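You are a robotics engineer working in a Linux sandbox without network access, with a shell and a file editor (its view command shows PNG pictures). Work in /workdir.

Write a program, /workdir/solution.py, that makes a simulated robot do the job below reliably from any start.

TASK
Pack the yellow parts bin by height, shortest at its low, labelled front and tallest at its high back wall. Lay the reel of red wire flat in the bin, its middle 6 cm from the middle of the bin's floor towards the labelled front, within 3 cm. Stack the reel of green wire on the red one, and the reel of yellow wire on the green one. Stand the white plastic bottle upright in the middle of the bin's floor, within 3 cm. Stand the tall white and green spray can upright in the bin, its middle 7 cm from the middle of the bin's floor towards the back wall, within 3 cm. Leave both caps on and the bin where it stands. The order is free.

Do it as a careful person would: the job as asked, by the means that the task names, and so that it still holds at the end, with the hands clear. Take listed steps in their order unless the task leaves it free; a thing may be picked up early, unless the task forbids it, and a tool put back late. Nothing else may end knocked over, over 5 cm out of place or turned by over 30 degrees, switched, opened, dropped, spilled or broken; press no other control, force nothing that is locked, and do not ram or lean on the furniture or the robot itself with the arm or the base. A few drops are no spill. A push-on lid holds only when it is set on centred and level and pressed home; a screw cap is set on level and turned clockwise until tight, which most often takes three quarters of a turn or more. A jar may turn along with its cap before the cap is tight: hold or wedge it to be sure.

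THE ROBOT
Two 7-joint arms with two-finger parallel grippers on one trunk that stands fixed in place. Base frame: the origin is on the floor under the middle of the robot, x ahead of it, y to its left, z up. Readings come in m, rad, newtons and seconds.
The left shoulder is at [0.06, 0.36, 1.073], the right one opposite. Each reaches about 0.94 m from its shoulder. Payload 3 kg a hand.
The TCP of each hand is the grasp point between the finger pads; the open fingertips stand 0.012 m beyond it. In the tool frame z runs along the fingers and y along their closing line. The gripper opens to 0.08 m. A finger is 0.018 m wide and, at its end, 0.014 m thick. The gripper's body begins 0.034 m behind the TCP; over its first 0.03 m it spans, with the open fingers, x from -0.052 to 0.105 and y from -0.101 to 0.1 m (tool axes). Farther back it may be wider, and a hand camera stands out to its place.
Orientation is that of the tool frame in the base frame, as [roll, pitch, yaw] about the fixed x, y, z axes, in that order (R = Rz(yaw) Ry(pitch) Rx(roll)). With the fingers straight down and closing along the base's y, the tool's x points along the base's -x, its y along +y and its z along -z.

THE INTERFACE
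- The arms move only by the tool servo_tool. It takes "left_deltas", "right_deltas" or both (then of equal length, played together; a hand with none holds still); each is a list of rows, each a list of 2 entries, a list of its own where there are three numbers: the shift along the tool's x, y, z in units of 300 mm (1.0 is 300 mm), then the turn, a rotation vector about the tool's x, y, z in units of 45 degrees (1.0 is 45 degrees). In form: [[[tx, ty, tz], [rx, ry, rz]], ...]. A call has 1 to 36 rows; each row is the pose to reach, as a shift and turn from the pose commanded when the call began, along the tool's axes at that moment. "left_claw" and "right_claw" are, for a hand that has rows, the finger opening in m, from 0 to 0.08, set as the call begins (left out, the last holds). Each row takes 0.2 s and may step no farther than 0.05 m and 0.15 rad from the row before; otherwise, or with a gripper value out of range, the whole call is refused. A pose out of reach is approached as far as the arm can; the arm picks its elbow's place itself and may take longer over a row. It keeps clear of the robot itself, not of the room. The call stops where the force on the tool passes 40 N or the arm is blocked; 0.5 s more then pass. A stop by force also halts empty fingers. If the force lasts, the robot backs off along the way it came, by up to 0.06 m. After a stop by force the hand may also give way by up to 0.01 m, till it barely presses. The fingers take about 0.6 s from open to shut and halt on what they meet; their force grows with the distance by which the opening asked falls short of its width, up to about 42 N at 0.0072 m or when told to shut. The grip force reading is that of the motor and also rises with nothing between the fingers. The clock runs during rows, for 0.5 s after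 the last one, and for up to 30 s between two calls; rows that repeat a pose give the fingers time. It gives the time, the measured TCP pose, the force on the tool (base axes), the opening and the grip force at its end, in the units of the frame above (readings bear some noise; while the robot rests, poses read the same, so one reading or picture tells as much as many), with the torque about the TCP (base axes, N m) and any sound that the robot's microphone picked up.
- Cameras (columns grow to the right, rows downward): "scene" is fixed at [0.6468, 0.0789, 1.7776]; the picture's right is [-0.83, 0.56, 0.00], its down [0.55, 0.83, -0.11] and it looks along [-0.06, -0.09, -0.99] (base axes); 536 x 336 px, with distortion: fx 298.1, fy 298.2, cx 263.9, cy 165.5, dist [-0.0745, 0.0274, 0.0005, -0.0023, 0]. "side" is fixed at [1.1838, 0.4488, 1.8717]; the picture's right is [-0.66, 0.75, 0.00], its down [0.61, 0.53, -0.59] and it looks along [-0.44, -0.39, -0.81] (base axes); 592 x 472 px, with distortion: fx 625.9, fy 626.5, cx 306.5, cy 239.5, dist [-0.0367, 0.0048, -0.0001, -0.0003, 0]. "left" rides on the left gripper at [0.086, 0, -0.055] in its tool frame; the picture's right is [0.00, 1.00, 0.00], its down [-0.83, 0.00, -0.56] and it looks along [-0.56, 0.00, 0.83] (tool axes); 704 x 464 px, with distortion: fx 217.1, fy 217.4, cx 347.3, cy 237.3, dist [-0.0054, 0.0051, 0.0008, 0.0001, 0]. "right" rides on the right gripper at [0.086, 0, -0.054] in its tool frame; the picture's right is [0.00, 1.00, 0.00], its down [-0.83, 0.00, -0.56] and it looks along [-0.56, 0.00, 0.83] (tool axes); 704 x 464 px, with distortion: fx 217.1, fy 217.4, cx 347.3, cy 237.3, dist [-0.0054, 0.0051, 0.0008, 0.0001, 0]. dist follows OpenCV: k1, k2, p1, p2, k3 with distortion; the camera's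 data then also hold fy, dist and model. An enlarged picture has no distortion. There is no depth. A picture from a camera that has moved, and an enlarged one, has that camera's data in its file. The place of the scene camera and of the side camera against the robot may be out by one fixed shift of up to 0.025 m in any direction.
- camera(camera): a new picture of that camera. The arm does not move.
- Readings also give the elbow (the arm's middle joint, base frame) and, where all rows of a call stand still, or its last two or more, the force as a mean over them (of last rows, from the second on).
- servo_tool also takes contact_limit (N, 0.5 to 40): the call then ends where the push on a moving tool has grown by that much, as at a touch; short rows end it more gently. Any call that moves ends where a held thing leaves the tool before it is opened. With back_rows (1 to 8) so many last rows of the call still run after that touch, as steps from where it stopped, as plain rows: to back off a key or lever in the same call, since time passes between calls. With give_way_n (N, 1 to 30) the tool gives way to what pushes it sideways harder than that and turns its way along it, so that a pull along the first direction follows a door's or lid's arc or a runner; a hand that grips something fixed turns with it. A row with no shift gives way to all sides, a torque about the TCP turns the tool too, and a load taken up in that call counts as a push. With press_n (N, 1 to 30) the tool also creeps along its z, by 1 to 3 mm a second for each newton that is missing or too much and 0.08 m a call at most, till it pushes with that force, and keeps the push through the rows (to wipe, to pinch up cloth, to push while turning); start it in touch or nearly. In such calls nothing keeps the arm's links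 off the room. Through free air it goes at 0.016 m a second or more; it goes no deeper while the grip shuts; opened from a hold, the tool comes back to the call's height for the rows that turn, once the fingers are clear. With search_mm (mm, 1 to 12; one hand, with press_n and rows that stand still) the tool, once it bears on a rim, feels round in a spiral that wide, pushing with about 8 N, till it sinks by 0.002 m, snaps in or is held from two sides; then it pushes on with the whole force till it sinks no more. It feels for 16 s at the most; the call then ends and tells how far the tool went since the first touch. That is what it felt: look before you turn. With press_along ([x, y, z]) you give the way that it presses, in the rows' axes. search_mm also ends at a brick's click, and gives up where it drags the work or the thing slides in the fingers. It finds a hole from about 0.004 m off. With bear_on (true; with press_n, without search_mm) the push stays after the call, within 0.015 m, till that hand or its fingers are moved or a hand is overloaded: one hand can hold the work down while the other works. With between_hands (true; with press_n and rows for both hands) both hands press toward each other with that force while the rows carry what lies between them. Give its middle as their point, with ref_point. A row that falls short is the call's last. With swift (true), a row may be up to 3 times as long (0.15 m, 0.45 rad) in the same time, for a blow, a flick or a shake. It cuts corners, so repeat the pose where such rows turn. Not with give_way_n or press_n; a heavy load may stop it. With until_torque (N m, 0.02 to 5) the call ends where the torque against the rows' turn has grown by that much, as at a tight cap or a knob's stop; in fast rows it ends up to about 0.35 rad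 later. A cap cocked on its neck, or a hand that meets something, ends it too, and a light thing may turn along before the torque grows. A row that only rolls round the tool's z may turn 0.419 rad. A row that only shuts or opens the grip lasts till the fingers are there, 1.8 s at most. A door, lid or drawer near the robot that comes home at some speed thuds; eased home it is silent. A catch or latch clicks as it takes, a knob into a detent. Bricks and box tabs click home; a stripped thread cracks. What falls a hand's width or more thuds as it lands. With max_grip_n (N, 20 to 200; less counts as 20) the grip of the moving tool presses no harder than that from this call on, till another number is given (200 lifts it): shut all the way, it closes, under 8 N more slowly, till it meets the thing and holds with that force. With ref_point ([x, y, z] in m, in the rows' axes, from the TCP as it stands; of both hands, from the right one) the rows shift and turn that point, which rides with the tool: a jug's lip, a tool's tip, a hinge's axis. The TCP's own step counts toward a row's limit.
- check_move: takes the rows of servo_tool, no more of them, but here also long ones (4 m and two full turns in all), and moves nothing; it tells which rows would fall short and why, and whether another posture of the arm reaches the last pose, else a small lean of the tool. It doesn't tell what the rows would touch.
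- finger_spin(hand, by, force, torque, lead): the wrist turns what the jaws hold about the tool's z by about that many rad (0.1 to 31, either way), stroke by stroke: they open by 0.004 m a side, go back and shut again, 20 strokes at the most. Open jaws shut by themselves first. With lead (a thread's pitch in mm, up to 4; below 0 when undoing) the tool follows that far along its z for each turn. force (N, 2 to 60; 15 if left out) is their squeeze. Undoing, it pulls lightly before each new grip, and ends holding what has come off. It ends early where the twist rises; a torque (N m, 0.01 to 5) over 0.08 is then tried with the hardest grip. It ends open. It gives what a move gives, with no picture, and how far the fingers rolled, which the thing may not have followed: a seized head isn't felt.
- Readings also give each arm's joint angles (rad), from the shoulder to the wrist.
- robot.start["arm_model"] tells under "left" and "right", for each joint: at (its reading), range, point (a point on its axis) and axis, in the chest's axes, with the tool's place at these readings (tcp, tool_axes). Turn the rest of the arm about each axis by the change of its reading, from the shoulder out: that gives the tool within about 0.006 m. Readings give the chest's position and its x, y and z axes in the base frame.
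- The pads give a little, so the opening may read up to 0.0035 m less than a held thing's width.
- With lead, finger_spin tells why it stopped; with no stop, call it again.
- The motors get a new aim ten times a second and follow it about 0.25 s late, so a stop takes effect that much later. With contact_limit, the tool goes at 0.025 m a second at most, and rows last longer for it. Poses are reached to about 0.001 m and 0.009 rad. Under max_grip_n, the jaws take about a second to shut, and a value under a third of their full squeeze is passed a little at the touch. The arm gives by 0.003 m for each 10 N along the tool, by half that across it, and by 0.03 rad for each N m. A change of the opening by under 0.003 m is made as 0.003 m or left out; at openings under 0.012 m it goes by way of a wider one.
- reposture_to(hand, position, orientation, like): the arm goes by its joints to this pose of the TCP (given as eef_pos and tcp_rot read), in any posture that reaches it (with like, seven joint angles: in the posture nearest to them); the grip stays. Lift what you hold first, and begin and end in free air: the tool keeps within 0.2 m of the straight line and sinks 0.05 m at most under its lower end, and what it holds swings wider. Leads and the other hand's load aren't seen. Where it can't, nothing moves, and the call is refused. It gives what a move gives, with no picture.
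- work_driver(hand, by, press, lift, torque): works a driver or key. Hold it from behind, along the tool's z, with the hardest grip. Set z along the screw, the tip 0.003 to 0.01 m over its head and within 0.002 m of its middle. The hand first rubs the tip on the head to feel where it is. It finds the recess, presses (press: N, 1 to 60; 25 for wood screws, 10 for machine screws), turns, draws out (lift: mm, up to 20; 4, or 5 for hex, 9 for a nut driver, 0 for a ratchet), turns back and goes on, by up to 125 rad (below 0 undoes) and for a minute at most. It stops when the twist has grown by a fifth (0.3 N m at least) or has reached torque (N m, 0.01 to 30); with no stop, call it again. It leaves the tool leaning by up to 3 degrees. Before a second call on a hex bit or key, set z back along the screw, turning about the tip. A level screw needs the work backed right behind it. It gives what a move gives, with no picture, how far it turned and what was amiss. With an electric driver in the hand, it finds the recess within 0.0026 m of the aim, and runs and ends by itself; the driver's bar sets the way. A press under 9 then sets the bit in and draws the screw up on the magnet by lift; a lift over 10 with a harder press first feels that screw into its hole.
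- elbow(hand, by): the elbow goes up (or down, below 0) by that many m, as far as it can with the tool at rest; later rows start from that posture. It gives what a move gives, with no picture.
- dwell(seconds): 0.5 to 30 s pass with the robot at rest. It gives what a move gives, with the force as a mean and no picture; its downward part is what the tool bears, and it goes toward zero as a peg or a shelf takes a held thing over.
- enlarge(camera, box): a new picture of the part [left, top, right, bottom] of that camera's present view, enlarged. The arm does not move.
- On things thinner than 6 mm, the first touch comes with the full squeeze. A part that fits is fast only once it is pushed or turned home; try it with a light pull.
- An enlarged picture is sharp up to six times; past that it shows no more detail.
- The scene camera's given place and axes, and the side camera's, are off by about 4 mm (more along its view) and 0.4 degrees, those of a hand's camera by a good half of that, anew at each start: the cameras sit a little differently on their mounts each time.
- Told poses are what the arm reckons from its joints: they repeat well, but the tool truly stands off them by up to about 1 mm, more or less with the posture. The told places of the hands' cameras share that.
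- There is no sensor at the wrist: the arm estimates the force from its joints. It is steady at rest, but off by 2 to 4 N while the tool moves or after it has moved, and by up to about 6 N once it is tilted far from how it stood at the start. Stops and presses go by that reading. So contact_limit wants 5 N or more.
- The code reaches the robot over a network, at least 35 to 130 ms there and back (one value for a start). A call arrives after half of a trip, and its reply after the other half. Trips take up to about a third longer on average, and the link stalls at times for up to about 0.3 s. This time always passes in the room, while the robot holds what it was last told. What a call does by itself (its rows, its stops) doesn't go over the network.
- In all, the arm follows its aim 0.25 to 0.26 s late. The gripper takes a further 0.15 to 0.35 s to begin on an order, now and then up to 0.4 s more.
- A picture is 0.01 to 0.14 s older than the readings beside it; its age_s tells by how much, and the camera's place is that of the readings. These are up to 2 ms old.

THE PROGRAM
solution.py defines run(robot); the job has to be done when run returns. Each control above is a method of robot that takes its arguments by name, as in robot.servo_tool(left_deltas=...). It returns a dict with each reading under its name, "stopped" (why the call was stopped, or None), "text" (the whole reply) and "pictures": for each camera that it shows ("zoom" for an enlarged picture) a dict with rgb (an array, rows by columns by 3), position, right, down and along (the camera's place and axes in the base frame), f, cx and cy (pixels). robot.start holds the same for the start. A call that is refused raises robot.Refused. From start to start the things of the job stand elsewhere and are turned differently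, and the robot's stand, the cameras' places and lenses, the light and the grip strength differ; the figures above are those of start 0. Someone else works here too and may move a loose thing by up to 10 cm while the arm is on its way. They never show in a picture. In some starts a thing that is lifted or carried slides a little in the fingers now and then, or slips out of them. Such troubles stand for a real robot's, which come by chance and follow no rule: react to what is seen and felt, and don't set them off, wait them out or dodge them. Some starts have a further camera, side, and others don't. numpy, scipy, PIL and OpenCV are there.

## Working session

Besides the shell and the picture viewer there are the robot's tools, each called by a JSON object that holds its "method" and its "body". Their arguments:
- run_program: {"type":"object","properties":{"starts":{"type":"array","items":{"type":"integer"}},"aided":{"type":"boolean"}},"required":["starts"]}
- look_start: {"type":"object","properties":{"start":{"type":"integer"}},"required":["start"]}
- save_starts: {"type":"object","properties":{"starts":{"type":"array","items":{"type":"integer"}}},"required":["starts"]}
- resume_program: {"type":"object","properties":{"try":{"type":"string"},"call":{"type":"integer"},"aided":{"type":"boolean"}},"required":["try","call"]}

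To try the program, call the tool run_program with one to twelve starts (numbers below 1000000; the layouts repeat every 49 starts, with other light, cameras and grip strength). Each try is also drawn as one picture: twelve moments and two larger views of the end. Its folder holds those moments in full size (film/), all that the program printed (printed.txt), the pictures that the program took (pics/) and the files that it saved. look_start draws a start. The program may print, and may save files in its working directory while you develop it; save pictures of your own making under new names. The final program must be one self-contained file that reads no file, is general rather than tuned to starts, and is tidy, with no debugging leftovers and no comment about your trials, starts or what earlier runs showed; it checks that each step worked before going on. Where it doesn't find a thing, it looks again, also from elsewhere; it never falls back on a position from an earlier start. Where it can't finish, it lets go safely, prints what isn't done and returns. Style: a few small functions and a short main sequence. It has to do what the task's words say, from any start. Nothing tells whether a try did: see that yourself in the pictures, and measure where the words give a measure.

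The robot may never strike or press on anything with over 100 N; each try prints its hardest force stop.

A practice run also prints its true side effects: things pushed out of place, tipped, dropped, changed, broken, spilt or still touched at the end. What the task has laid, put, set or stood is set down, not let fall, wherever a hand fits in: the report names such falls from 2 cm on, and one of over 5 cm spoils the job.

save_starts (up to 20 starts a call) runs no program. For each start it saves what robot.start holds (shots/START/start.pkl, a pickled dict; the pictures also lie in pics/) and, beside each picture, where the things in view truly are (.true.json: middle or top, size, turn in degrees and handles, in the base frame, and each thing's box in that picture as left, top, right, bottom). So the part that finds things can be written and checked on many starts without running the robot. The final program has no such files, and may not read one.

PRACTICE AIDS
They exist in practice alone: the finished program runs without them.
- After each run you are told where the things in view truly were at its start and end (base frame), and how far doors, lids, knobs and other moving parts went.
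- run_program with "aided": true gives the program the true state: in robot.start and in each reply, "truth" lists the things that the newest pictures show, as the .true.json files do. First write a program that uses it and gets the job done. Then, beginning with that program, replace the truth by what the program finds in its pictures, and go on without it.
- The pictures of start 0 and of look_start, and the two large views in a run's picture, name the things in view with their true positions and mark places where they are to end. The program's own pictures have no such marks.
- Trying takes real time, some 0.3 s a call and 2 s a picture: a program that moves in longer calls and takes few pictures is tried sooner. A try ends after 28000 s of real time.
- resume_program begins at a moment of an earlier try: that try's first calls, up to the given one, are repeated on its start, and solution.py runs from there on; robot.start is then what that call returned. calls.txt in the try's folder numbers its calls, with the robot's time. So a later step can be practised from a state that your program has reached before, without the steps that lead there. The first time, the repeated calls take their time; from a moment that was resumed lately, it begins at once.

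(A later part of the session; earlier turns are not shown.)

View /workdir/pics/m.png

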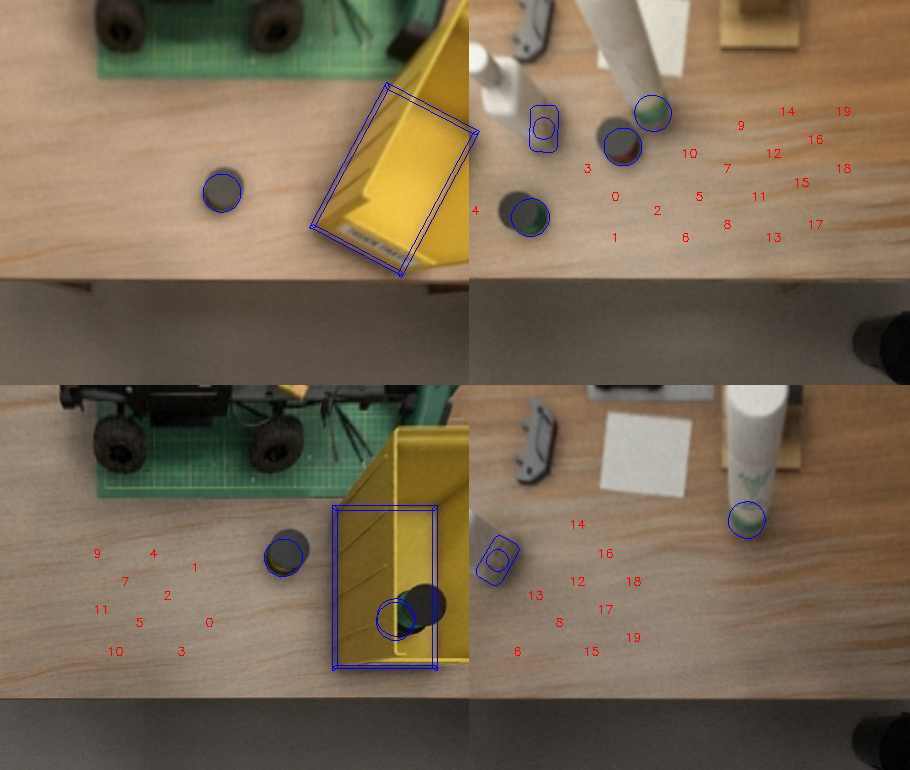

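```bash
cd /workdir && cat build.sh && wc -l v2/*.py && cat v2/a_shapes.py v2/b_vision.py
```

```text
#!/bin/sh
cd /workdir
cat v2/[a-f]_*.py > solution.py
[ "$1" = final ] || cat v2/z_dev.py >> solution.py
python -c "import ast;ast.parse(open('solution.py').read())" && wc -l solution.py
  234 v2/a_shapes.py
  112 v2/b_vision.py
  131 v2/c_arm.py
  153 v2/d_world.py
  119 v2/e_plan.py
  126 v2/f_job.py
   66 v2/z_dev.py
  941 total
"""Pack the parts bin by height: three stacked reels at its front, the bottle in its middle, the can at its back.

A thing's pose is (x, y, z, tip about x, tip about y, spin), taken at its middle.
A tool pose is (x, y, z, yaw, pitch); at yaw 0 and pitch 0 the fingers point down and the camera is on the robot's side.
"""
import copy
from collections import namedtuple
from itertools import combinations, islice

import cv2
import numpy as np
from scipy.ndimage import map_coordinates
from scipy.spatial import ConvexHull
from scipy.spatial.transform import Rotation

BENCH = 0.76
FLOOR = BENCH + 0.004
REELS = ("red reel", "green reel", "yellow reel")
ORDER = (*REELS, "bottle", "can")
TRAVEL = BENCH + 0.26
# Where a thing may be gripped, along its axis from its middle, firmest first; and how wide it is there.
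GRIPS = {**dict.fromkeys(REELS, (0.007, 0.013, 0.02)), "bottle": (0.0495,), "can": (0.0755,)}
WIDTH = {**dict.fromkeys(REELS, 0.053), "bottle": 0.03, "can": 0.052}
# The least ratings for a thing to be still where it was, and to be found anew.
STILL_THERE = {**dict.fromkeys(REELS, 0.27), "bottle": 0.27, "can": 0.27, "bin": 0.17}
SURE = {**dict.fromkeys(REELS, 0.72), "bottle": 0.75, "can": 0.7, "bin": 0.6}

Move = namedtuple("Move", "name arm grip pick put goal")


class Stuck(Exception):
    """The job can't go on."""


# ---------------------------------------------------------------- shapes

def first(count, items):
    return list(islice(items, count))


def wrap(angle, period=2 * np.pi):
    return (angle + period / 2) % period - period / 2


def unit(vectors):
    return vectors / (np.linalg.norm(vectors, axis=-1, keepdims=True) + 1e-9)


def turn(yaw, pitch=0.0):
    return Rotation.from_euler("ZY", np.stack(np.broadcast_arrays(yaw, pitch), -1)).as_matrix()


def tool_axes(poses):
    return turn(poses[..., 3], np.pi + poses[..., 4])


def thing_axes(poses):
    return Rotation.from_rotvec(poses[..., 3:] * (1, 1, 0)).as_matrix() @ turn(poses[..., 5])


def box(x0, x1, y0, y1, z0, z1):
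    return np.array([(x, y, z) for x in (x0, x1) for y in (y0, y1) for z in (z0, z1)])


def ring(radius, z, half=(0, 0), sides=24):
    """A level circle, or with half a rectangle that has corners of this radius."""
    angles = (np.arange(sides) + 0.5) * 2 * np.pi / sides
    round_ = np.stack([np.cos(angles), np.sin(angles)], 1)
    return np.hstack([radius * round_ + np.sign(round_) * half, np.full((sides, 1), z)])


def drum(radius, z0, z1, half=(0, 0), sides=24):
    return np.vstack([ring(radius, z, half, sides) for z in (z0, z1)])


def slab(half_width, *profile):
    return np.array([(x, y, z) for x, z in profile for y in (-half_width, half_width)])


def skin(corners, spacing):
    """Points spread over a convex body's surface."""
    points = [corners]
    for a, b, c in corners[ConvexHull(corners).simplices]:
        n = int(np.linalg.norm([a - b, b - c, c - a], axis=1).max() / spacing * 1.5) + 2
        i, j = np.mgrid[0:1:n * 1j, 0:1:n * 1j].reshape(2, -1, 1)
        points.append((a + i * (b - a) + j * (c - a))[(i + j <= 1.001)[:, 0]])
    points = np.vstack(points)
    return points[np.unique(np.round(points / spacing), axis=0, return_index=True)[1]]


def edges(corners, spacing):
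    """Samples along a convex body's edges: place, step along the edge and the normals of the two faces."""
    hull, samples = ConvexHull(corners), []
    for face, (simplex, neighbours) in enumerate(zip(hull.simplices, hull.neighbors)):
        for opposite, other in enumerate(neighbours):
            normals = hull.equations[[face, other], :3]
            if face < other and normals[0] @ normals[1] < 0.9999:
                a, b = corners[np.delete(simplex, opposite)]
                n = int(np.linalg.norm(b - a) / spacing) + 1
                samples += [(a + (b - a) * (i + 0.5) / n, (b - a) / n, *normals) for i in range(n)]
    return np.array(samples)


class Shape:
    """A thing's convex parts, the tone in which it stands out, and marks: (tone, points, normals) of telling colour."""

    def __init__(self, parts, tone, marks=(), spacing=0.012):
        self.parts, self.tone, self.marks = parts, tone, marks
        self.corners = np.vstack(parts)
        self.height = np.ptp(self.corners[:, 2])
        self.skin = np.vstack([skin(part, 0.008) for part in parts])
        self.edges = np.vstack([edges(part, spacing) for part in parts]).transpose(1, 0, 2)


def band(tone, radius, heights, rise=0.0):
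    points = np.vstack([ring(radius, z, sides=10) for z in heights])
    return tone, points, unit(points * (1, 1, 0) + (0, 0, rise * radius))


def bin_wall(u0, u1, v0, v1, top):
    corners = box(u0, u1, v0, v1, 0, top)
    corners[:, :2] -= np.sign(corners[:, :2]) * 0.004 * (1 - corners[:, 2:] / 0.125)
    return corners - (0, 0, 0.0625)


def bottle_body(bottom):
    return np.vstack([drum(0.0105, bottom, 0.02, (0.01, 0.023), 16), ring(0.011, 0.031)])


PILES = {name: [Shape([drum(0.027, -0.012 - 0.024 * below, 0.012)], "dark", [band(name.split()[0], 0.023, (-0.004, 0.004))])
                for below in range(3)] for name in REELS}
SHAPES = {name: PILES[name][0] for name in REELS}
SHAPES["can"] = Shape([drum(0.0262, -0.0915, 0.0915), drum(0.0262, 0.09, 0.0915)], "white",
                      [band("green", 0.026, (-0.075, -0.065)), band("bright", 0.018, (0.09,), 0.7)])
SHAPES["bottle"] = Shape([bottle_body(-0.0585), bottle_body(0.017), drum(0.0155, 0.0405, 0.0595), drum(0.0155, 0.058, 0.0595)],
                         "white", [band("bright", 0.009, (0.058,), 0.7), band("bright", 0.018, (0.02,), 0.7)])
SHAPES["bin"] = Shape([bin_wall(-0.1175, 0.1175, 0.072, 0.075, 0.125), bin_wall(-0.1175, 0.1175, -0.075, -0.072, 0.125),
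                       bin_wall(0.1145, 0.1175, -0.075, 0.075, 0.125), bin_wall(-0.1175, -0.1145, -0.075, 0.075, 0.067)],
                      "yellow", [("yellow", box(0.111, 0.112, -0.03, 0.03, 0.035, 0.045), (-1, 0, 0))], 0.02)
BIN_WALLS = [box(*sides, 0, top) - (0, 0, 0.0625) for *sides, top in (
    (-0.1175, 0.1175, 0.07, 0.075, 0.125), (-0.1175, 0.1175, -0.075, -0.07, 0.125), (0.1085, 0.1175, -0.075, 0.075, 0.125),
    (-0.1175, -0.1115, -0.075, 0.075, 0.065), (-0.118, -0.114, 0.061, 0.075, 0.125), (-0.118, -0.114, -0.075, -0.061, 0.125))]
TIP = np.vstack([box(-0.009, 0.009, 0.04, 0.0493, -0.005, -0.005)[::2], box(-0.0068, 0.0068, 0.04, 0.05, 0.0107, 0.0107)[::2]])
FINGERTIPS = Shape([TIP, TIP * (1, -1, 1)], "dark", spacing=0.002)
FINGER = np.vstack([box(-0.009, 0.009, 0, 0.014, 0.012, -0.006), box(-0.012, 0.014, 0.008, 0.032, -0.03, -0.036)])
PALM = np.vstack([box(-0.017, 0.017, -0.097, 0.097, -0.034, -0.04), box(-0.021, 0.021, -0.103, 0.103, -0.046, -0.11),
                  drum(0.032, -0.092, -0.107, sides=12)])
HAND = np.vstack([skin(part, 0.006) for part in (
    PALM, box(-0.052, -0.028, -0.017, 0.017, -0.045, -0.083),
    np.vstack([drum(0.044, -0.109, -0.17, sides=16), box(-0.033, 0.033, -0.088, 0.088, -0.113, -0.14)]),
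    slab(0.02, (0.097, -0.049), (0.112, -0.071), (0.091, -0.086), (0.076, -0.064)),
    slab(0.008, (0.028, -0.089), (0.033, -0.101), (0.08, -0.067), (0.085, -0.079)))])
FINGER_SKIN = skin(FINGER, 0.004)


def both_fingers(points, gap):
    return [(points + (0, gap / 2, 0)) * (1, side, 1) for side in (1, -1)]


def hand_points(gap):
    return np.vstack([HAND, *both_fingers(FINGER_SKIN, gap)])


def carried(points, tool):
    return points @ tool_axes(tool).T + tool[:3]


def raised(pose, by):
    return pose + by * (np.arange(len(pose)) == 2)


def placed(points, pose):
    return points @ thing_axes(pose).T + pose[:3]


def upright(x, y, z, spin=0.0):
    return np.array([x, y, z, 0, 0, spin])


def tilt(pose):
    return np.hypot(pose[3], pose[4])


def heading(pose):
    """The way that a tipped thing's top points."""
    return np.arctan2(-pose[3], pose[4])


def shape_at(name, pose):
    """What shows of a thing; a reel makes one outline with those that it lies on."""
    return PILES[name][min(int((pose[2] - BENCH) / 0.024), 2)] if name in REELS and not tilt(pose) else SHAPES[name]


def in_front(corners, point, eye):
    """Whether a convex body is on the eye's side of a point."""
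    planes = ConvexHull(corners).equations
    return planes[(planes @ (*point, 1)).argmax()] @ (*eye, 1) < 0


def prisms(name, pose):
    """A thing as upright prisms: x, y, yaw, half length, half width, corner radius, top."""
    yaw = heading(pose) if tilt(pose) else pose[5]
    found = []
    for part in BIN_WALLS if name == "bin" else SHAPES[name].parts:
        corners = placed(part, pose) @ turn(yaw)
        low, high = corners.min(0), corners.max(0)
        a, b, _ = (high - low) / 2
        radius = min(a, b) if abs(a - b) < 0.002 and not tilt(pose) else min(a, b, 0.005)
        found.append((*(turn(yaw) @ (low + high) / 2)[:2], yaw, a, b, radius, high[2]))
    return found


def gaps(points, blocks):
    """How far each point is beside each prism, and how far above it."""
    x, y, yaw, a, b, radius, top = np.reshape(blocks, (-1, 7)).T[..., None]
    dx, dy = points[:, 0] - x, points[:, 1] - y
    u = np.maximum(np.abs(dx * np.cos(yaw) + dy * np.sin(yaw)) - a + radius, 0)
    v = np.maximum(np.abs(dy * np.cos(yaw) - dx * np.sin(yaw)) - b + radius, 0)
    return np.sqrt(u * u + v * v) - radius, points[:, 2] - top


def distance(points, blocks):
    beside, above = np.maximum(gaps(points, blocks), 0)
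    return np.sqrt((beside * beside + above * above).min(initial=1))


def overlap(one, other):
    """Whether two (name, pose) claim the same space."""
    for (name, pose), (rival, there) in ((one, other), (other, one)):
        core = placed(np.outer(np.linspace(-0.5, 0.5, 5), (0, 0, SHAPES[name].height - 0.024)), pose)
        local = (core - there[:3]) @ thing_axes(there)
        if ((np.hypot(local[:, 0], local[:, 1]) < 0.035) & (np.abs(local[:, 2]) < SHAPES[rival].height / 2 + 0.004)).any():
            return True
    return False


# ---------------------------------------------------------------- vision

class View:
    """A hand camera's picture as maps of tones."""

    def __init__(self, picture):
        self.place = np.array(picture["position"])
        self.lens = np.array([[picture["f"], 0, picture["cx"]], [0, picture.get("fy", picture["f"]), picture["cy"]], [0, 0, 1]])
        self.matrix = self.lens @ np.array([picture[axis] for axis in ("right", "down", "along")])
        rgb = cv2.undistort(picture["rgb"], self.lens, np.array(picture.get("dist", np.zeros(5)), float))
        rgb = cv2.GaussianBlur(rgb.astype(np.float32), (0, 0), 0.7) + 15
        hand = np.median(rgb[-30:-5, 250:450], (0, 1))
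        red, green, blue = (rgb * (hand.mean() / hand / np.percentile(rgb[::4, ::4, 0], 75)).astype(np.float32)).transpose(2, 0, 1)
        self.tones = {"dark": -1.5 * (red + green), "white": 7 * blue / red + 0.7 * blue,
                      "bright": np.minimum(8 * blue / red - 6.4, 3 * blue - 1.8),
                      "yellow": 2.3 - 3 * blue / np.minimum(red, green), "red": 3.2 - 4 * green / red, "green": 4.8 - 5 * red / green}

    def without(self, bodies):
        """This view, blank where these convex bodies show."""
        blank, view = np.zeros(self.tones["dark"].shape, np.uint8), copy.copy(self)
        for corners in bodies:
            cv2.fillConvexPoly(blank, cv2.convexHull(self.pixels(corners).astype(np.int32)), 1)
        blank = np.where(cv2.dilate(blank, np.ones((9, 9))), np.nan, 0).astype(np.float32)
        view.tones = {name: tone + blank for name, tone in self.tones.items()}
        return view

    def pixels(self, points):
        rays = (points - self.place) @ self.matrix.T
        return rays[..., :2] / np.maximum(rays[..., 2:], 0.01)

    def sample(self, tone, points):
        return map_coordinates(self.tones[tone], self.pixels(points).T[::-1], order=1, cval=np.nan)


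def outline(shape, poses, view, width):
    """For each pose: the share of a shape's outline that shows contrast, and the share that is in view."""
    axes, n = thing_axes(poses), len(poses)
    eyes = np.einsum("nij,ni->nj", axes, view.place - poses[:, :3])
    points, steps, one, other = shape.edges
    facing = [eyes @ normals.T > (points * normals).sum(1) for normals in (one, other)]
    i, k = np.nonzero(facing[0] != facing[1])
    across = np.cross(steps[k], unit(points[k] - eyes[i])) * np.where(facing[0][i, k], 1, -1)[:, None]
    across *= np.sign((across * (one + other)[k]).sum(1, keepdims=True))
    weight = np.linalg.norm(across, axis=1)
    weight /= np.bincount(i, weight, n)[i]
    spots = np.einsum("nij,nj->ni", axes[i], points[k]) + poses[i, :3]
    reach = np.linalg.norm(spots - view.place, axis=1, keepdims=True) * width / view.lens[0, 0]
    out = np.einsum("nij,nj->ni", axes[i], unit(across)) * reach
    contrast = view.sample(shape.tone, spots - out) - view.sample(shape.tone, spots + out)
    seen = np.isfinite(contrast)
    return np.bincount(i, weight * np.tanh(np.nan_to_num(contrast).clip(-0.2)), n), np.bincount(i, weight * seen, n)


def colouring(mark, poses, view):
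    """For each pose, how much of a mark shows its tone where it faces the camera."""
    tone, points, normals = mark
    axes = thing_axes(poses)
    eyes = np.einsum("nij,ni->nj", axes, view.place - poses[:, :3])
    i, k = np.nonzero((unit(eyes[:, None] - points) * normals).sum(2) > 0.35)
    shade = view.sample(tone, np.einsum("nij,nj->ni", axes[i], points[k]) + poses[i, :3])
    return np.bincount(i, np.nan_to_num(shade).clip(0, 1), len(poses)) / (np.bincount(i, None, len(poses)) + 0.5)


def rate(shape, poses, views, width=1.5, colour=0.0):
    """How well the pictures bear out these poses of a shape."""
    contrast, seen = np.sum([outline(shape, poses, view, width) for view in views], 0)
    rating = contrast / (0.8 * seen + 0.2 * len(views))
    for mark in shape.marks if colour else ():
        shares = np.sort([colouring(mark, poses, view) for view in views], 0)
        rating += colour * shares[-2:].mean(0) / len(shape.marks)
    return rating


def refine(shape, start, spread, views, pull=0.0, rounds=10, count=120):
    """The best pose near start; spread tells how far each of its numbers may be off, and pull what that costs."""
    random = np.random.default_rng(0)
    pose, poses = start, start + spread * random.standard_normal((count, 6))
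    for width in np.geomspace(4, 1.5, rounds):
        cost = pull * (((poses - start) / (spread + 1e-6)) ** 2).sum(1) - rate(shape, poses, views, width)
        best = poses[np.argsort(cost)[:count // 8]]
        offsets, pose = best - 0.7 * best.mean(0) - 0.3 * pose, best.mean(0)
        poses = pose + 1.2 * random.standard_normal((count, len(best))) @ offsets / np.sqrt(len(best))
    return pose


def freedom(name, size, tipped):
    """The spread of a search: shifts of this size, and such turns as show on the thing."""
    spin = {"bin": 8, "bottle": 40}.get(name, 0)
    return size * np.array([1, 1, tipped, 20 * tipped, 20 * tipped, spin])


def resting(name, tips, step):
    """Poses all over the bench in which a thing, tipped by one of these angles, may have come to rest."""
    spins = {"bin": np.arange(0, 6.2, np.pi / 12), "bottle": np.arange(0, 3, np.pi / (2 if tips[0] else 4))}.get(name, [0])
    ways = np.arange(0, 6.2, np.pi / 8) if tips[0] else [0]
    turns = [(0, 0, 0, -tip * np.sin(way), tip * np.cos(way), way + spin) for tip in tips for way in ways for spin in spins]
    lifts = [BENCH - placed(SHAPES[name].corners, np.array(pose))[:, 2].min() for pose in turns]
    grid = np.mgrid[0.48:1:step, -0.7:0.65:step].reshape(2, -1).T
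    return np.array([(x, y, z, *pose[3:]) for pose, z in zip(turns, lifts) for x, y in grid])


def candidates(name, poses, views):
    """These poses from the most promising on, going by the two views that show each best, without near repeats."""
    wide, parts = 10 if name == "bin" else 5, np.array_split(poses, len(poses) // 500 + 1)
    promise = [np.concatenate([rate(SHAPES[name], part, [view], wide, 0.3) for part in parts]) for view in views]
    promise = np.sort(promise, 0)[-2:].sum(0)
    while promise.max() > 0:
        best = poses[promise.argmax()]
        promise[(np.abs(poses - best) < (0.03, 0.03, 0.01, 0.5, 0.5, 1)).all(1)] = 0
        yield best
```

```bash
cd /workdir && cat v2/c_arm.py v2/d_world.py
```

```text
# ---------------------------------------------------------------- arms

class Arm:
    """One arm: its camera, its kinematics and its moves."""

    def __init__(self, robot, hand, readings):
        self.robot, self.hand, self.readings = robot, hand, readings
        model = robot.start["arm_model"][hand]
        chest, origin = np.array(robot.start["chest axes"]).T, np.array(robot.start["chest position"])
        self.rest, self.limits = np.array(model["at"]), np.array(model["range"])
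        self.points, self.axes = model["point"] @ chest.T + origin, model["axis"] @ chest.T
        self.tcp, self.tool = chest @ model["tcp"] + origin, chest @ np.transpose(model["tool_axes"])
        self.shoulder, self.side = self.points[0], np.sign(self.points[0, 1])
        self.camera_shift = self.calibrate(robot.start["pictures"][hand])

    def read(self, what):
        return np.array(self.readings[f"{self.hand}_{what}"])

    def frame(self):
        return self.read("eef_pos"), Rotation.from_euler("xyz", self.read("tcp_rot")).as_matrix()

    def pose(self):
        place, axes = self.frame()
        yaw = np.arctan2(-axes[0, 1], axes[1, 1])
        return np.array([*place, yaw, np.arctan2(axes[2, 0], -axes[2, 2])])

    def calibrate(self, picture):
        """How far the camera sits off its told place, from where it sees the open fingertips."""
        place, axes = self.frame()
        own = {axis: picture[axis] @ axes for axis in ("right", "down", "along")}
        view = View({**picture, **own, "position": (picture["position"] - place) @ axes})
        return -refine(FINGERTIPS, np.zeros(6), np.repeat([0.003, 0], 3), [view], rounds=14, count=200)[:3]

    def look(self):
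        picture = self.robot.camera(camera=self.hand)["pictures"][self.hand]
        place, axes = self.frame()
        hidden = [part @ axes.T + place for part in (PALM[:16], *both_fingers(FINGER, self.read("finger_gap")))]
        return View({**picture, "position": picture["position"] + axes @ self.camera_shift}).without(hidden)

    def forward(self, joints):
        spin, shift, axes, points = np.tile(np.eye(3), (len(joints), 1, 1)), 0, [], []
        for axis, point, angle in zip(self.axes, self.points, (joints - self.rest).T):
            axes.append(spin @ axis)
            points.append(spin @ point + shift)
            spin = spin @ Rotation.from_rotvec(angle[:, None] * axis).as_matrix()
            shift = points[-1] - spin @ point
        return spin @ self.tcp + shift, spin @ self.tool, np.stack(axes, 1), np.stack(points, 1)

    def bearing(self, places):
        return np.arctan2(places[..., 1] - self.shoulder[1], places[..., 0] - self.shoulder[0])

    def solve(self, poses):
        """For tool poses: whether they are reached with room to spare, the joint angles and the joints' places."""
        low, high = self.limits[:, 0] + 0.08, self.limits[:, 1] - 0.08
        low[3] = 0.7
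        swing, middle = self.bearing(poses) - self.bearing(self.tcp), self.limits[6].mean()
        twist = poses[:, 3] - np.arctan2(-self.tool[0, 1], self.tool[1, 1]) - swing
        joints = np.tile(self.rest, (len(poses), 1))
        joints[:, 0] += np.sign(self.axes[0, 2]) * swing
        joints[:, 6] = middle + wrap(self.rest[6] + np.sign(self.axes[6, 2]) * twist - middle)
        for _ in range(20):
            place, tool, axes, points = self.forward(joints)
            twist = Rotation.from_matrix(tool_axes(poses) @ tool.transpose(0, 2, 1)).as_rotvec()
            error = np.hstack([poses[:, :3] - place, 0.3 * twist])
            jacobian = np.concatenate([np.cross(axes, place[:, None] - points), 0.3 * axes], 2)
            square = jacobian.transpose(0, 2, 1) @ jacobian + 4e-4 * np.eye(6)
            step = (jacobian @ np.linalg.solve(square, error[..., None]))[..., 0]
            joints = (joints + step / np.maximum(1, np.abs(step).max(1, keepdims=True) / 0.4)).clip(low, high)
        spare = (np.abs(joints[:, 2]) < 0.7) & (np.abs(joints[:, 6] - middle) < np.ptp(self.limits[6]) / 2 - 0.25)
        return spare & (np.linalg.norm(error, axis=1) < 0.001), joints, points

    def line(self, start, goal, roll=None):
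        """Poses from start to goal, turning the way that the last joint (now at roll) allows and staying in reach."""
        goal = np.array(goal, float)
        before, after = self.solve(np.array([start, goal]))[1][:, 6]
        spin = np.sign(self.axes[6, 2]) * (after - (before if roll is None else roll)) + self.bearing(goal) - self.bearing(start)
        goal[3] = start[3] + spin + wrap(goal[3] - start[3] - spin)
        count = int(max(np.linalg.norm(goal[:3] - start[:3]) / 0.01, np.hypot(*(goal - start)[3:]) / 0.05)) + 2
        poses = np.linspace(start, goal, count)
        wrists = poses[:, :3] - 0.207 * tool_axes(poses)[:, :, 2] - self.shoulder
        reach = np.linalg.norm(wrists, axis=1)
        excess = np.maximum(reach - np.maximum(0.77, np.linspace(reach[0], reach[-1], count)), 0)
        poses[:, :2] -= wrists[:, :2] * (excess / reach)[:, None]
        return poses

    def servo(self, rows, claw=None, **options):
        options[f"{self.hand}_deltas"] = np.reshape(rows, (-1, 2, 3)).tolist()
        if claw is not None:
            options[f"{self.hand}_claw"] = float(min(claw, 0.08))
        self.readings.update(self.robot.servo_tool(**options))
        return not self.readings["stopped"]

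    def follow(self, poses, step=0.045, **options):
        """Pass through tool poses in even rows; False if the arm was stopped or fell short."""
        while len(poses):
            place, axes = self.frame()
            turns = Rotation.from_matrix(axes.T @ tool_axes(poses)).as_rotvec()
            way = np.vstack([np.zeros(6), np.hstack([(poses[:, :3] - place) @ axes, turns])])
            strides = np.linalg.norm(np.diff(way, axis=0).reshape(-1, 2, 3), axis=2)
            rows = np.append(0, np.cumsum((strides / (step, 0.135)).max(1)))
            end = max(np.searchsorted(rows, 22) - 1, 1)
            marks = np.linspace(0, rows[end], int(rows[end]) + 2)[1:]
            way = np.transpose([np.interp(marks, rows, column) for column in way.T]) / np.repeat([0.3, np.pi / 4], 3)
            if not self.servo(way, **options) or np.linalg.norm(self.pose()[:3] - poses[end - 1, :3]) > 0.008:
                return False
            poses = poses[end:]
        return True

    def move(self, goal, **options):
        return self.follow(self.line(self.pose(), goal, self.read("joint angles")[6])[1:], **options)

    def rise(self, height):
        pose = self.pose()
        return pose[2] > height - 0.005 or self.move(raised(pose, height - pose[2]))

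    def fly(self, goal, claw=0.08):
        """Take the empty hand to a high pose, over everything on the bench."""
        return self.rise(TRAVEL) and self.move(goal, claw=claw)

    def park(self):
        goal = np.array([0.42, self.side * 0.45, 1.12, 0, 0])
        if np.linalg.norm(self.pose()[:3] - goal[:3]) > 0.01:
            self.fly(goal)

    def fingers(self, gap):
        self.servo(np.zeros((4, 6)), claw=gap)

    def holds(self, name):
        return abs(self.read("finger_gap") - WIDTH[name]) < 0.005


# ---------------------------------------------------------------- where things are

class Bench:
    """The poses of the job's things, and the pictures that they were last all seen in."""

    def __init__(self, poses, views):
        self.poses, self.views = poses, views

    def changed(self, changes):
        """The bench as it would be with things in these poses (None: gone)."""
        return Bench({name: pose for name, pose in {**self.poses, **changes}.items() if pose is not None}, self.views)

    def blocks(self, *without):
        return [block for name, pose in self.poses.items() if name not in without for block in prisms(name, pose)]

    def in_bin(self, along, across):
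        return placed(np.array([along, across, 0]), self.poses["bin"])[:2]

    def bin_place(self, pose):
        """A place from the middle of the bin: towards its back wall, and across."""
        return ((pose[:3] - self.poses["bin"][:3]) @ thing_axes(self.poses["bin"]))[:2]

    def inside(self, pose):
        return "bin" in self.poses and (np.abs(self.bin_place(pose)) < (0.11, 0.07)).all()

    def settled(self, name, pose):
        """A nearly upright pose made upright, on the bench, the bin's floor or other reels."""
        if tilt(pose) > 0.14:
            return pose
        ground = (FLOOR if name != "bin" and self.inside(pose) else BENCH) + SHAPES[name].height / 2
        layers = np.round((pose[2] - ground) / 0.024).clip(0, 2 * (name in REELS))
        return upright(*pose[:2], ground + 0.024 * layers, pose[5])

    def showing(self, name, pose, views, share=0.45):
        """The views that show that much of a thing at this pose, blank where other things hide it."""
        parts = [placed(part, there) for other, there in self.poses.items() if name != other and name != "bin"
                 for part in SHAPES[other].parts]
        views = [view.without([part for part in parts if in_front(part, pose[:3], view.place)]) for view in views]
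        return [view for view in views if outline(shape_at(name, pose), pose[None], view, 1.5)[1][0] > share]

    def sighting(self, name, views):
        """A thing's pose as these views have it, if it is still about where it was."""
        old = self.poses[name]
        shape, spread = shape_at(name, old), freedom(name, 0.005, tilt(old) > 0)
        spread[2] = 0.005 * (len(views) > 1 and name in REELS)
        pose = refine(shape, old, spread, views, 0.005)
        near = np.linalg.norm(pose[:2] - old[:2]) < 0.015 and abs(pose[2] - old[2]) < 0.011
        return self.settled(name, pose) if near and rate(shape, pose[None], views)[0] > STILL_THERE[name] else None

    def covered(self, name, pose):
        """Whether a reel that was here still bears another."""
        return any(np.linalg.norm(self.poses[other][:3] - raised(pose, 0.024)[:3]) < 0.02 for other in REELS
                   if name in REELS and other != name and other in self.poses)

    def is_free(self, name, pose):
        return not any(overlap((name, pose), thing) for thing in self.poses.items() if thing[0] != "bin")

    def search(self, names, tips, last):
        """Look all over the bench for things of one shape: (rating, name, pose) of what might be them."""
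        kind, found = names[0], []
        poses = resting(kind, tips, 0.03 if kind == "bin" else 0.02 if tips[0] else 0.015)
        starts = first(20, (pose for pose in candidates(kind, poses, self.views) if self.is_free(kind, pose)))
        for name in set(REELS) & set(last) if kind in REELS else ():
            starts += [raised(last[name], by) for by in (0, 0.024)]
        for start in starts:
            views = self.showing(kind, start, self.views)
            if len(views) > 1:
                pose = self.settled(kind, refine(shape_at(kind, start), start, freedom(kind, 0.008, tilt(start) > 0), views))
                found += [(rate(shape_at(name, pose), pose[None], views, colour=0.5)[0], name, pose) for name in names]
        return found

    def confirmed(self, name):
        """A thing's pose if the survey shows it where it was; the finer pose from earlier is kept where the two agree."""
        old = self.poses[name]
        views = self.showing(name, old, self.views)
        pose = self.sighting(name, views) if len(views) > 1 else None
        return old if pose is not None and np.abs(pose - old)[:3].max() < 0.008 and not tilt(pose) + tilt(old) else pose

    def update(self, views, doubted=()):
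        """Confirm each thing at its place, and search for those that are not there. Gives the ones not found."""
        last, self.views = self.poses, views
        self.poses = {name: pose for name, pose in last.items() if name not in doubted}
        kept = {name: self.confirmed(name) for name in self.poses}
        self.poses = {name: pose for name, pose in kept.items() if pose is not None}
        for group in (("bin",), ("can",), ("bottle",), REELS):
            self.infer(last)
            names = [name for name in group if name not in self.poses]
            found = self.search(names, [0], last) if names else []
            if names and group != ("bin",) and (last or min(best_ratings(found).values(), default=0) < SURE[names[0]]):
                found += self.search(names, [np.pi / 2, 0.6], {})
            for rating, name, pose in sorted(found, key=lambda item: -item[0]):
                if name not in self.poses and rating > SURE[name] and (name == "bin" or self.is_free(name, pose)):
                    self.poses[name] = pose
                    self.infer(last)
        return [name for name in ("bin", *ORDER) if name not in self.poses]

    def infer(self, last):
        for name in reversed(REELS):
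            if name in last and name not in self.poses and self.covered(name, last[name]):
                self.poses[name] = last[name]

    def unchanged(self, view, target):
        """Check the target and the loose things that one picture shows well, and take the target's pose from it."""
        for name, old in self.poses.items():
            loose = not self.inside(old) and np.linalg.norm(old[:3] - view.place) > 0.15
            views = self.showing(name, old, [view], 0.4 if name == target else 0.8) if name == target or loose else []
            pose = self.sighting(name, views) if views else old
            if pose is None:
                return False
            if name == target:
                self.poses[name] = pose
        return True

    def goals(self, name):
        """The poses in which a thing may be put in the bin, best first."""
        if name in REELS[1:]:
            lower = self.poses[ORDER[ORDER.index(name) - 1]]
            shifts = [(0, 0), (0.005, 0), (0, 0.005), (0, -0.005)]
            return [upright(*self.in_bin(*self.bin_place(lower) + shift), lower[2] + 0.024) for shift in shifts]
        places = {"red reel": [(-0.051, 0.014), (-0.051, -0.014)], "bottle": [(0.009, 0), (0.017, 0)],
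                  "can": [(0.072, 0), (0.078, 0)]}[name]
        return [upright(*self.in_bin(*place), FLOOR + SHAPES[name].height / 2) for place in places]

    def in_place(self, name):
        pose, index = self.poses[name], ORDER.index(name)
        if name in REELS[1:]:
            lower = self.poses[ORDER[index - 1]]
            near = np.linalg.norm(pose[:3] - raised(lower, 0.024)[:3]) < 0.012
        else:
            along = {"red reel": -0.06, "bottle": 0, "can": 0.07}[name]
            near = np.linalg.norm(self.bin_place(pose) - (along, 0)) < 0.025 and pose[2] < FLOOR + SHAPES[name].height / 2 + 0.01
        return near and not tilt(pose)

    def spare_spots(self, name):
        """Poses on bare wood with room round them, those on the thing's way to the bin first."""
        blocks, ends, spots = self.blocks(name), np.array([self.poses[name], self.poses["bin"]]), []
        patch = np.vstack([ring(radius, 0, sides=12) for radius in (0.02, 0.04, 0.065)])
        for spot in np.mgrid[0.5:0.85:0.02, -0.55:0.55:0.02, BENCH:BENCH + 1].reshape(3, -1).T:
            wood = np.sum([np.abs(view.sample("yellow", patch + spot) - 0.1) < 0.55 for view in self.views], 0) >= 2
            room = distance(spot[None], blocks)
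            if room > 0.045 and (wood | (gaps(patch + spot, self.blocks())[0].min(0) < 0.012)).all():
                spots.append((0.3 * np.linalg.norm(ends[:, :2] - spot[:2], axis=1).sum() - min(room, 0.1), *spot[:2]))
        spread = [ends[0]]
        for _, x, y in sorted(spots):
            if all(np.hypot(x - other[0], y - other[1]) > 0.05 for other in spread):
                spread.append(upright(x, y, BENCH + SHAPES[name].height / 2))
        return spread[1:21]


def best_ratings(found):
    return {name: max(rating for rating, other, _ in found if other == name) for _, name, _ in found}
```

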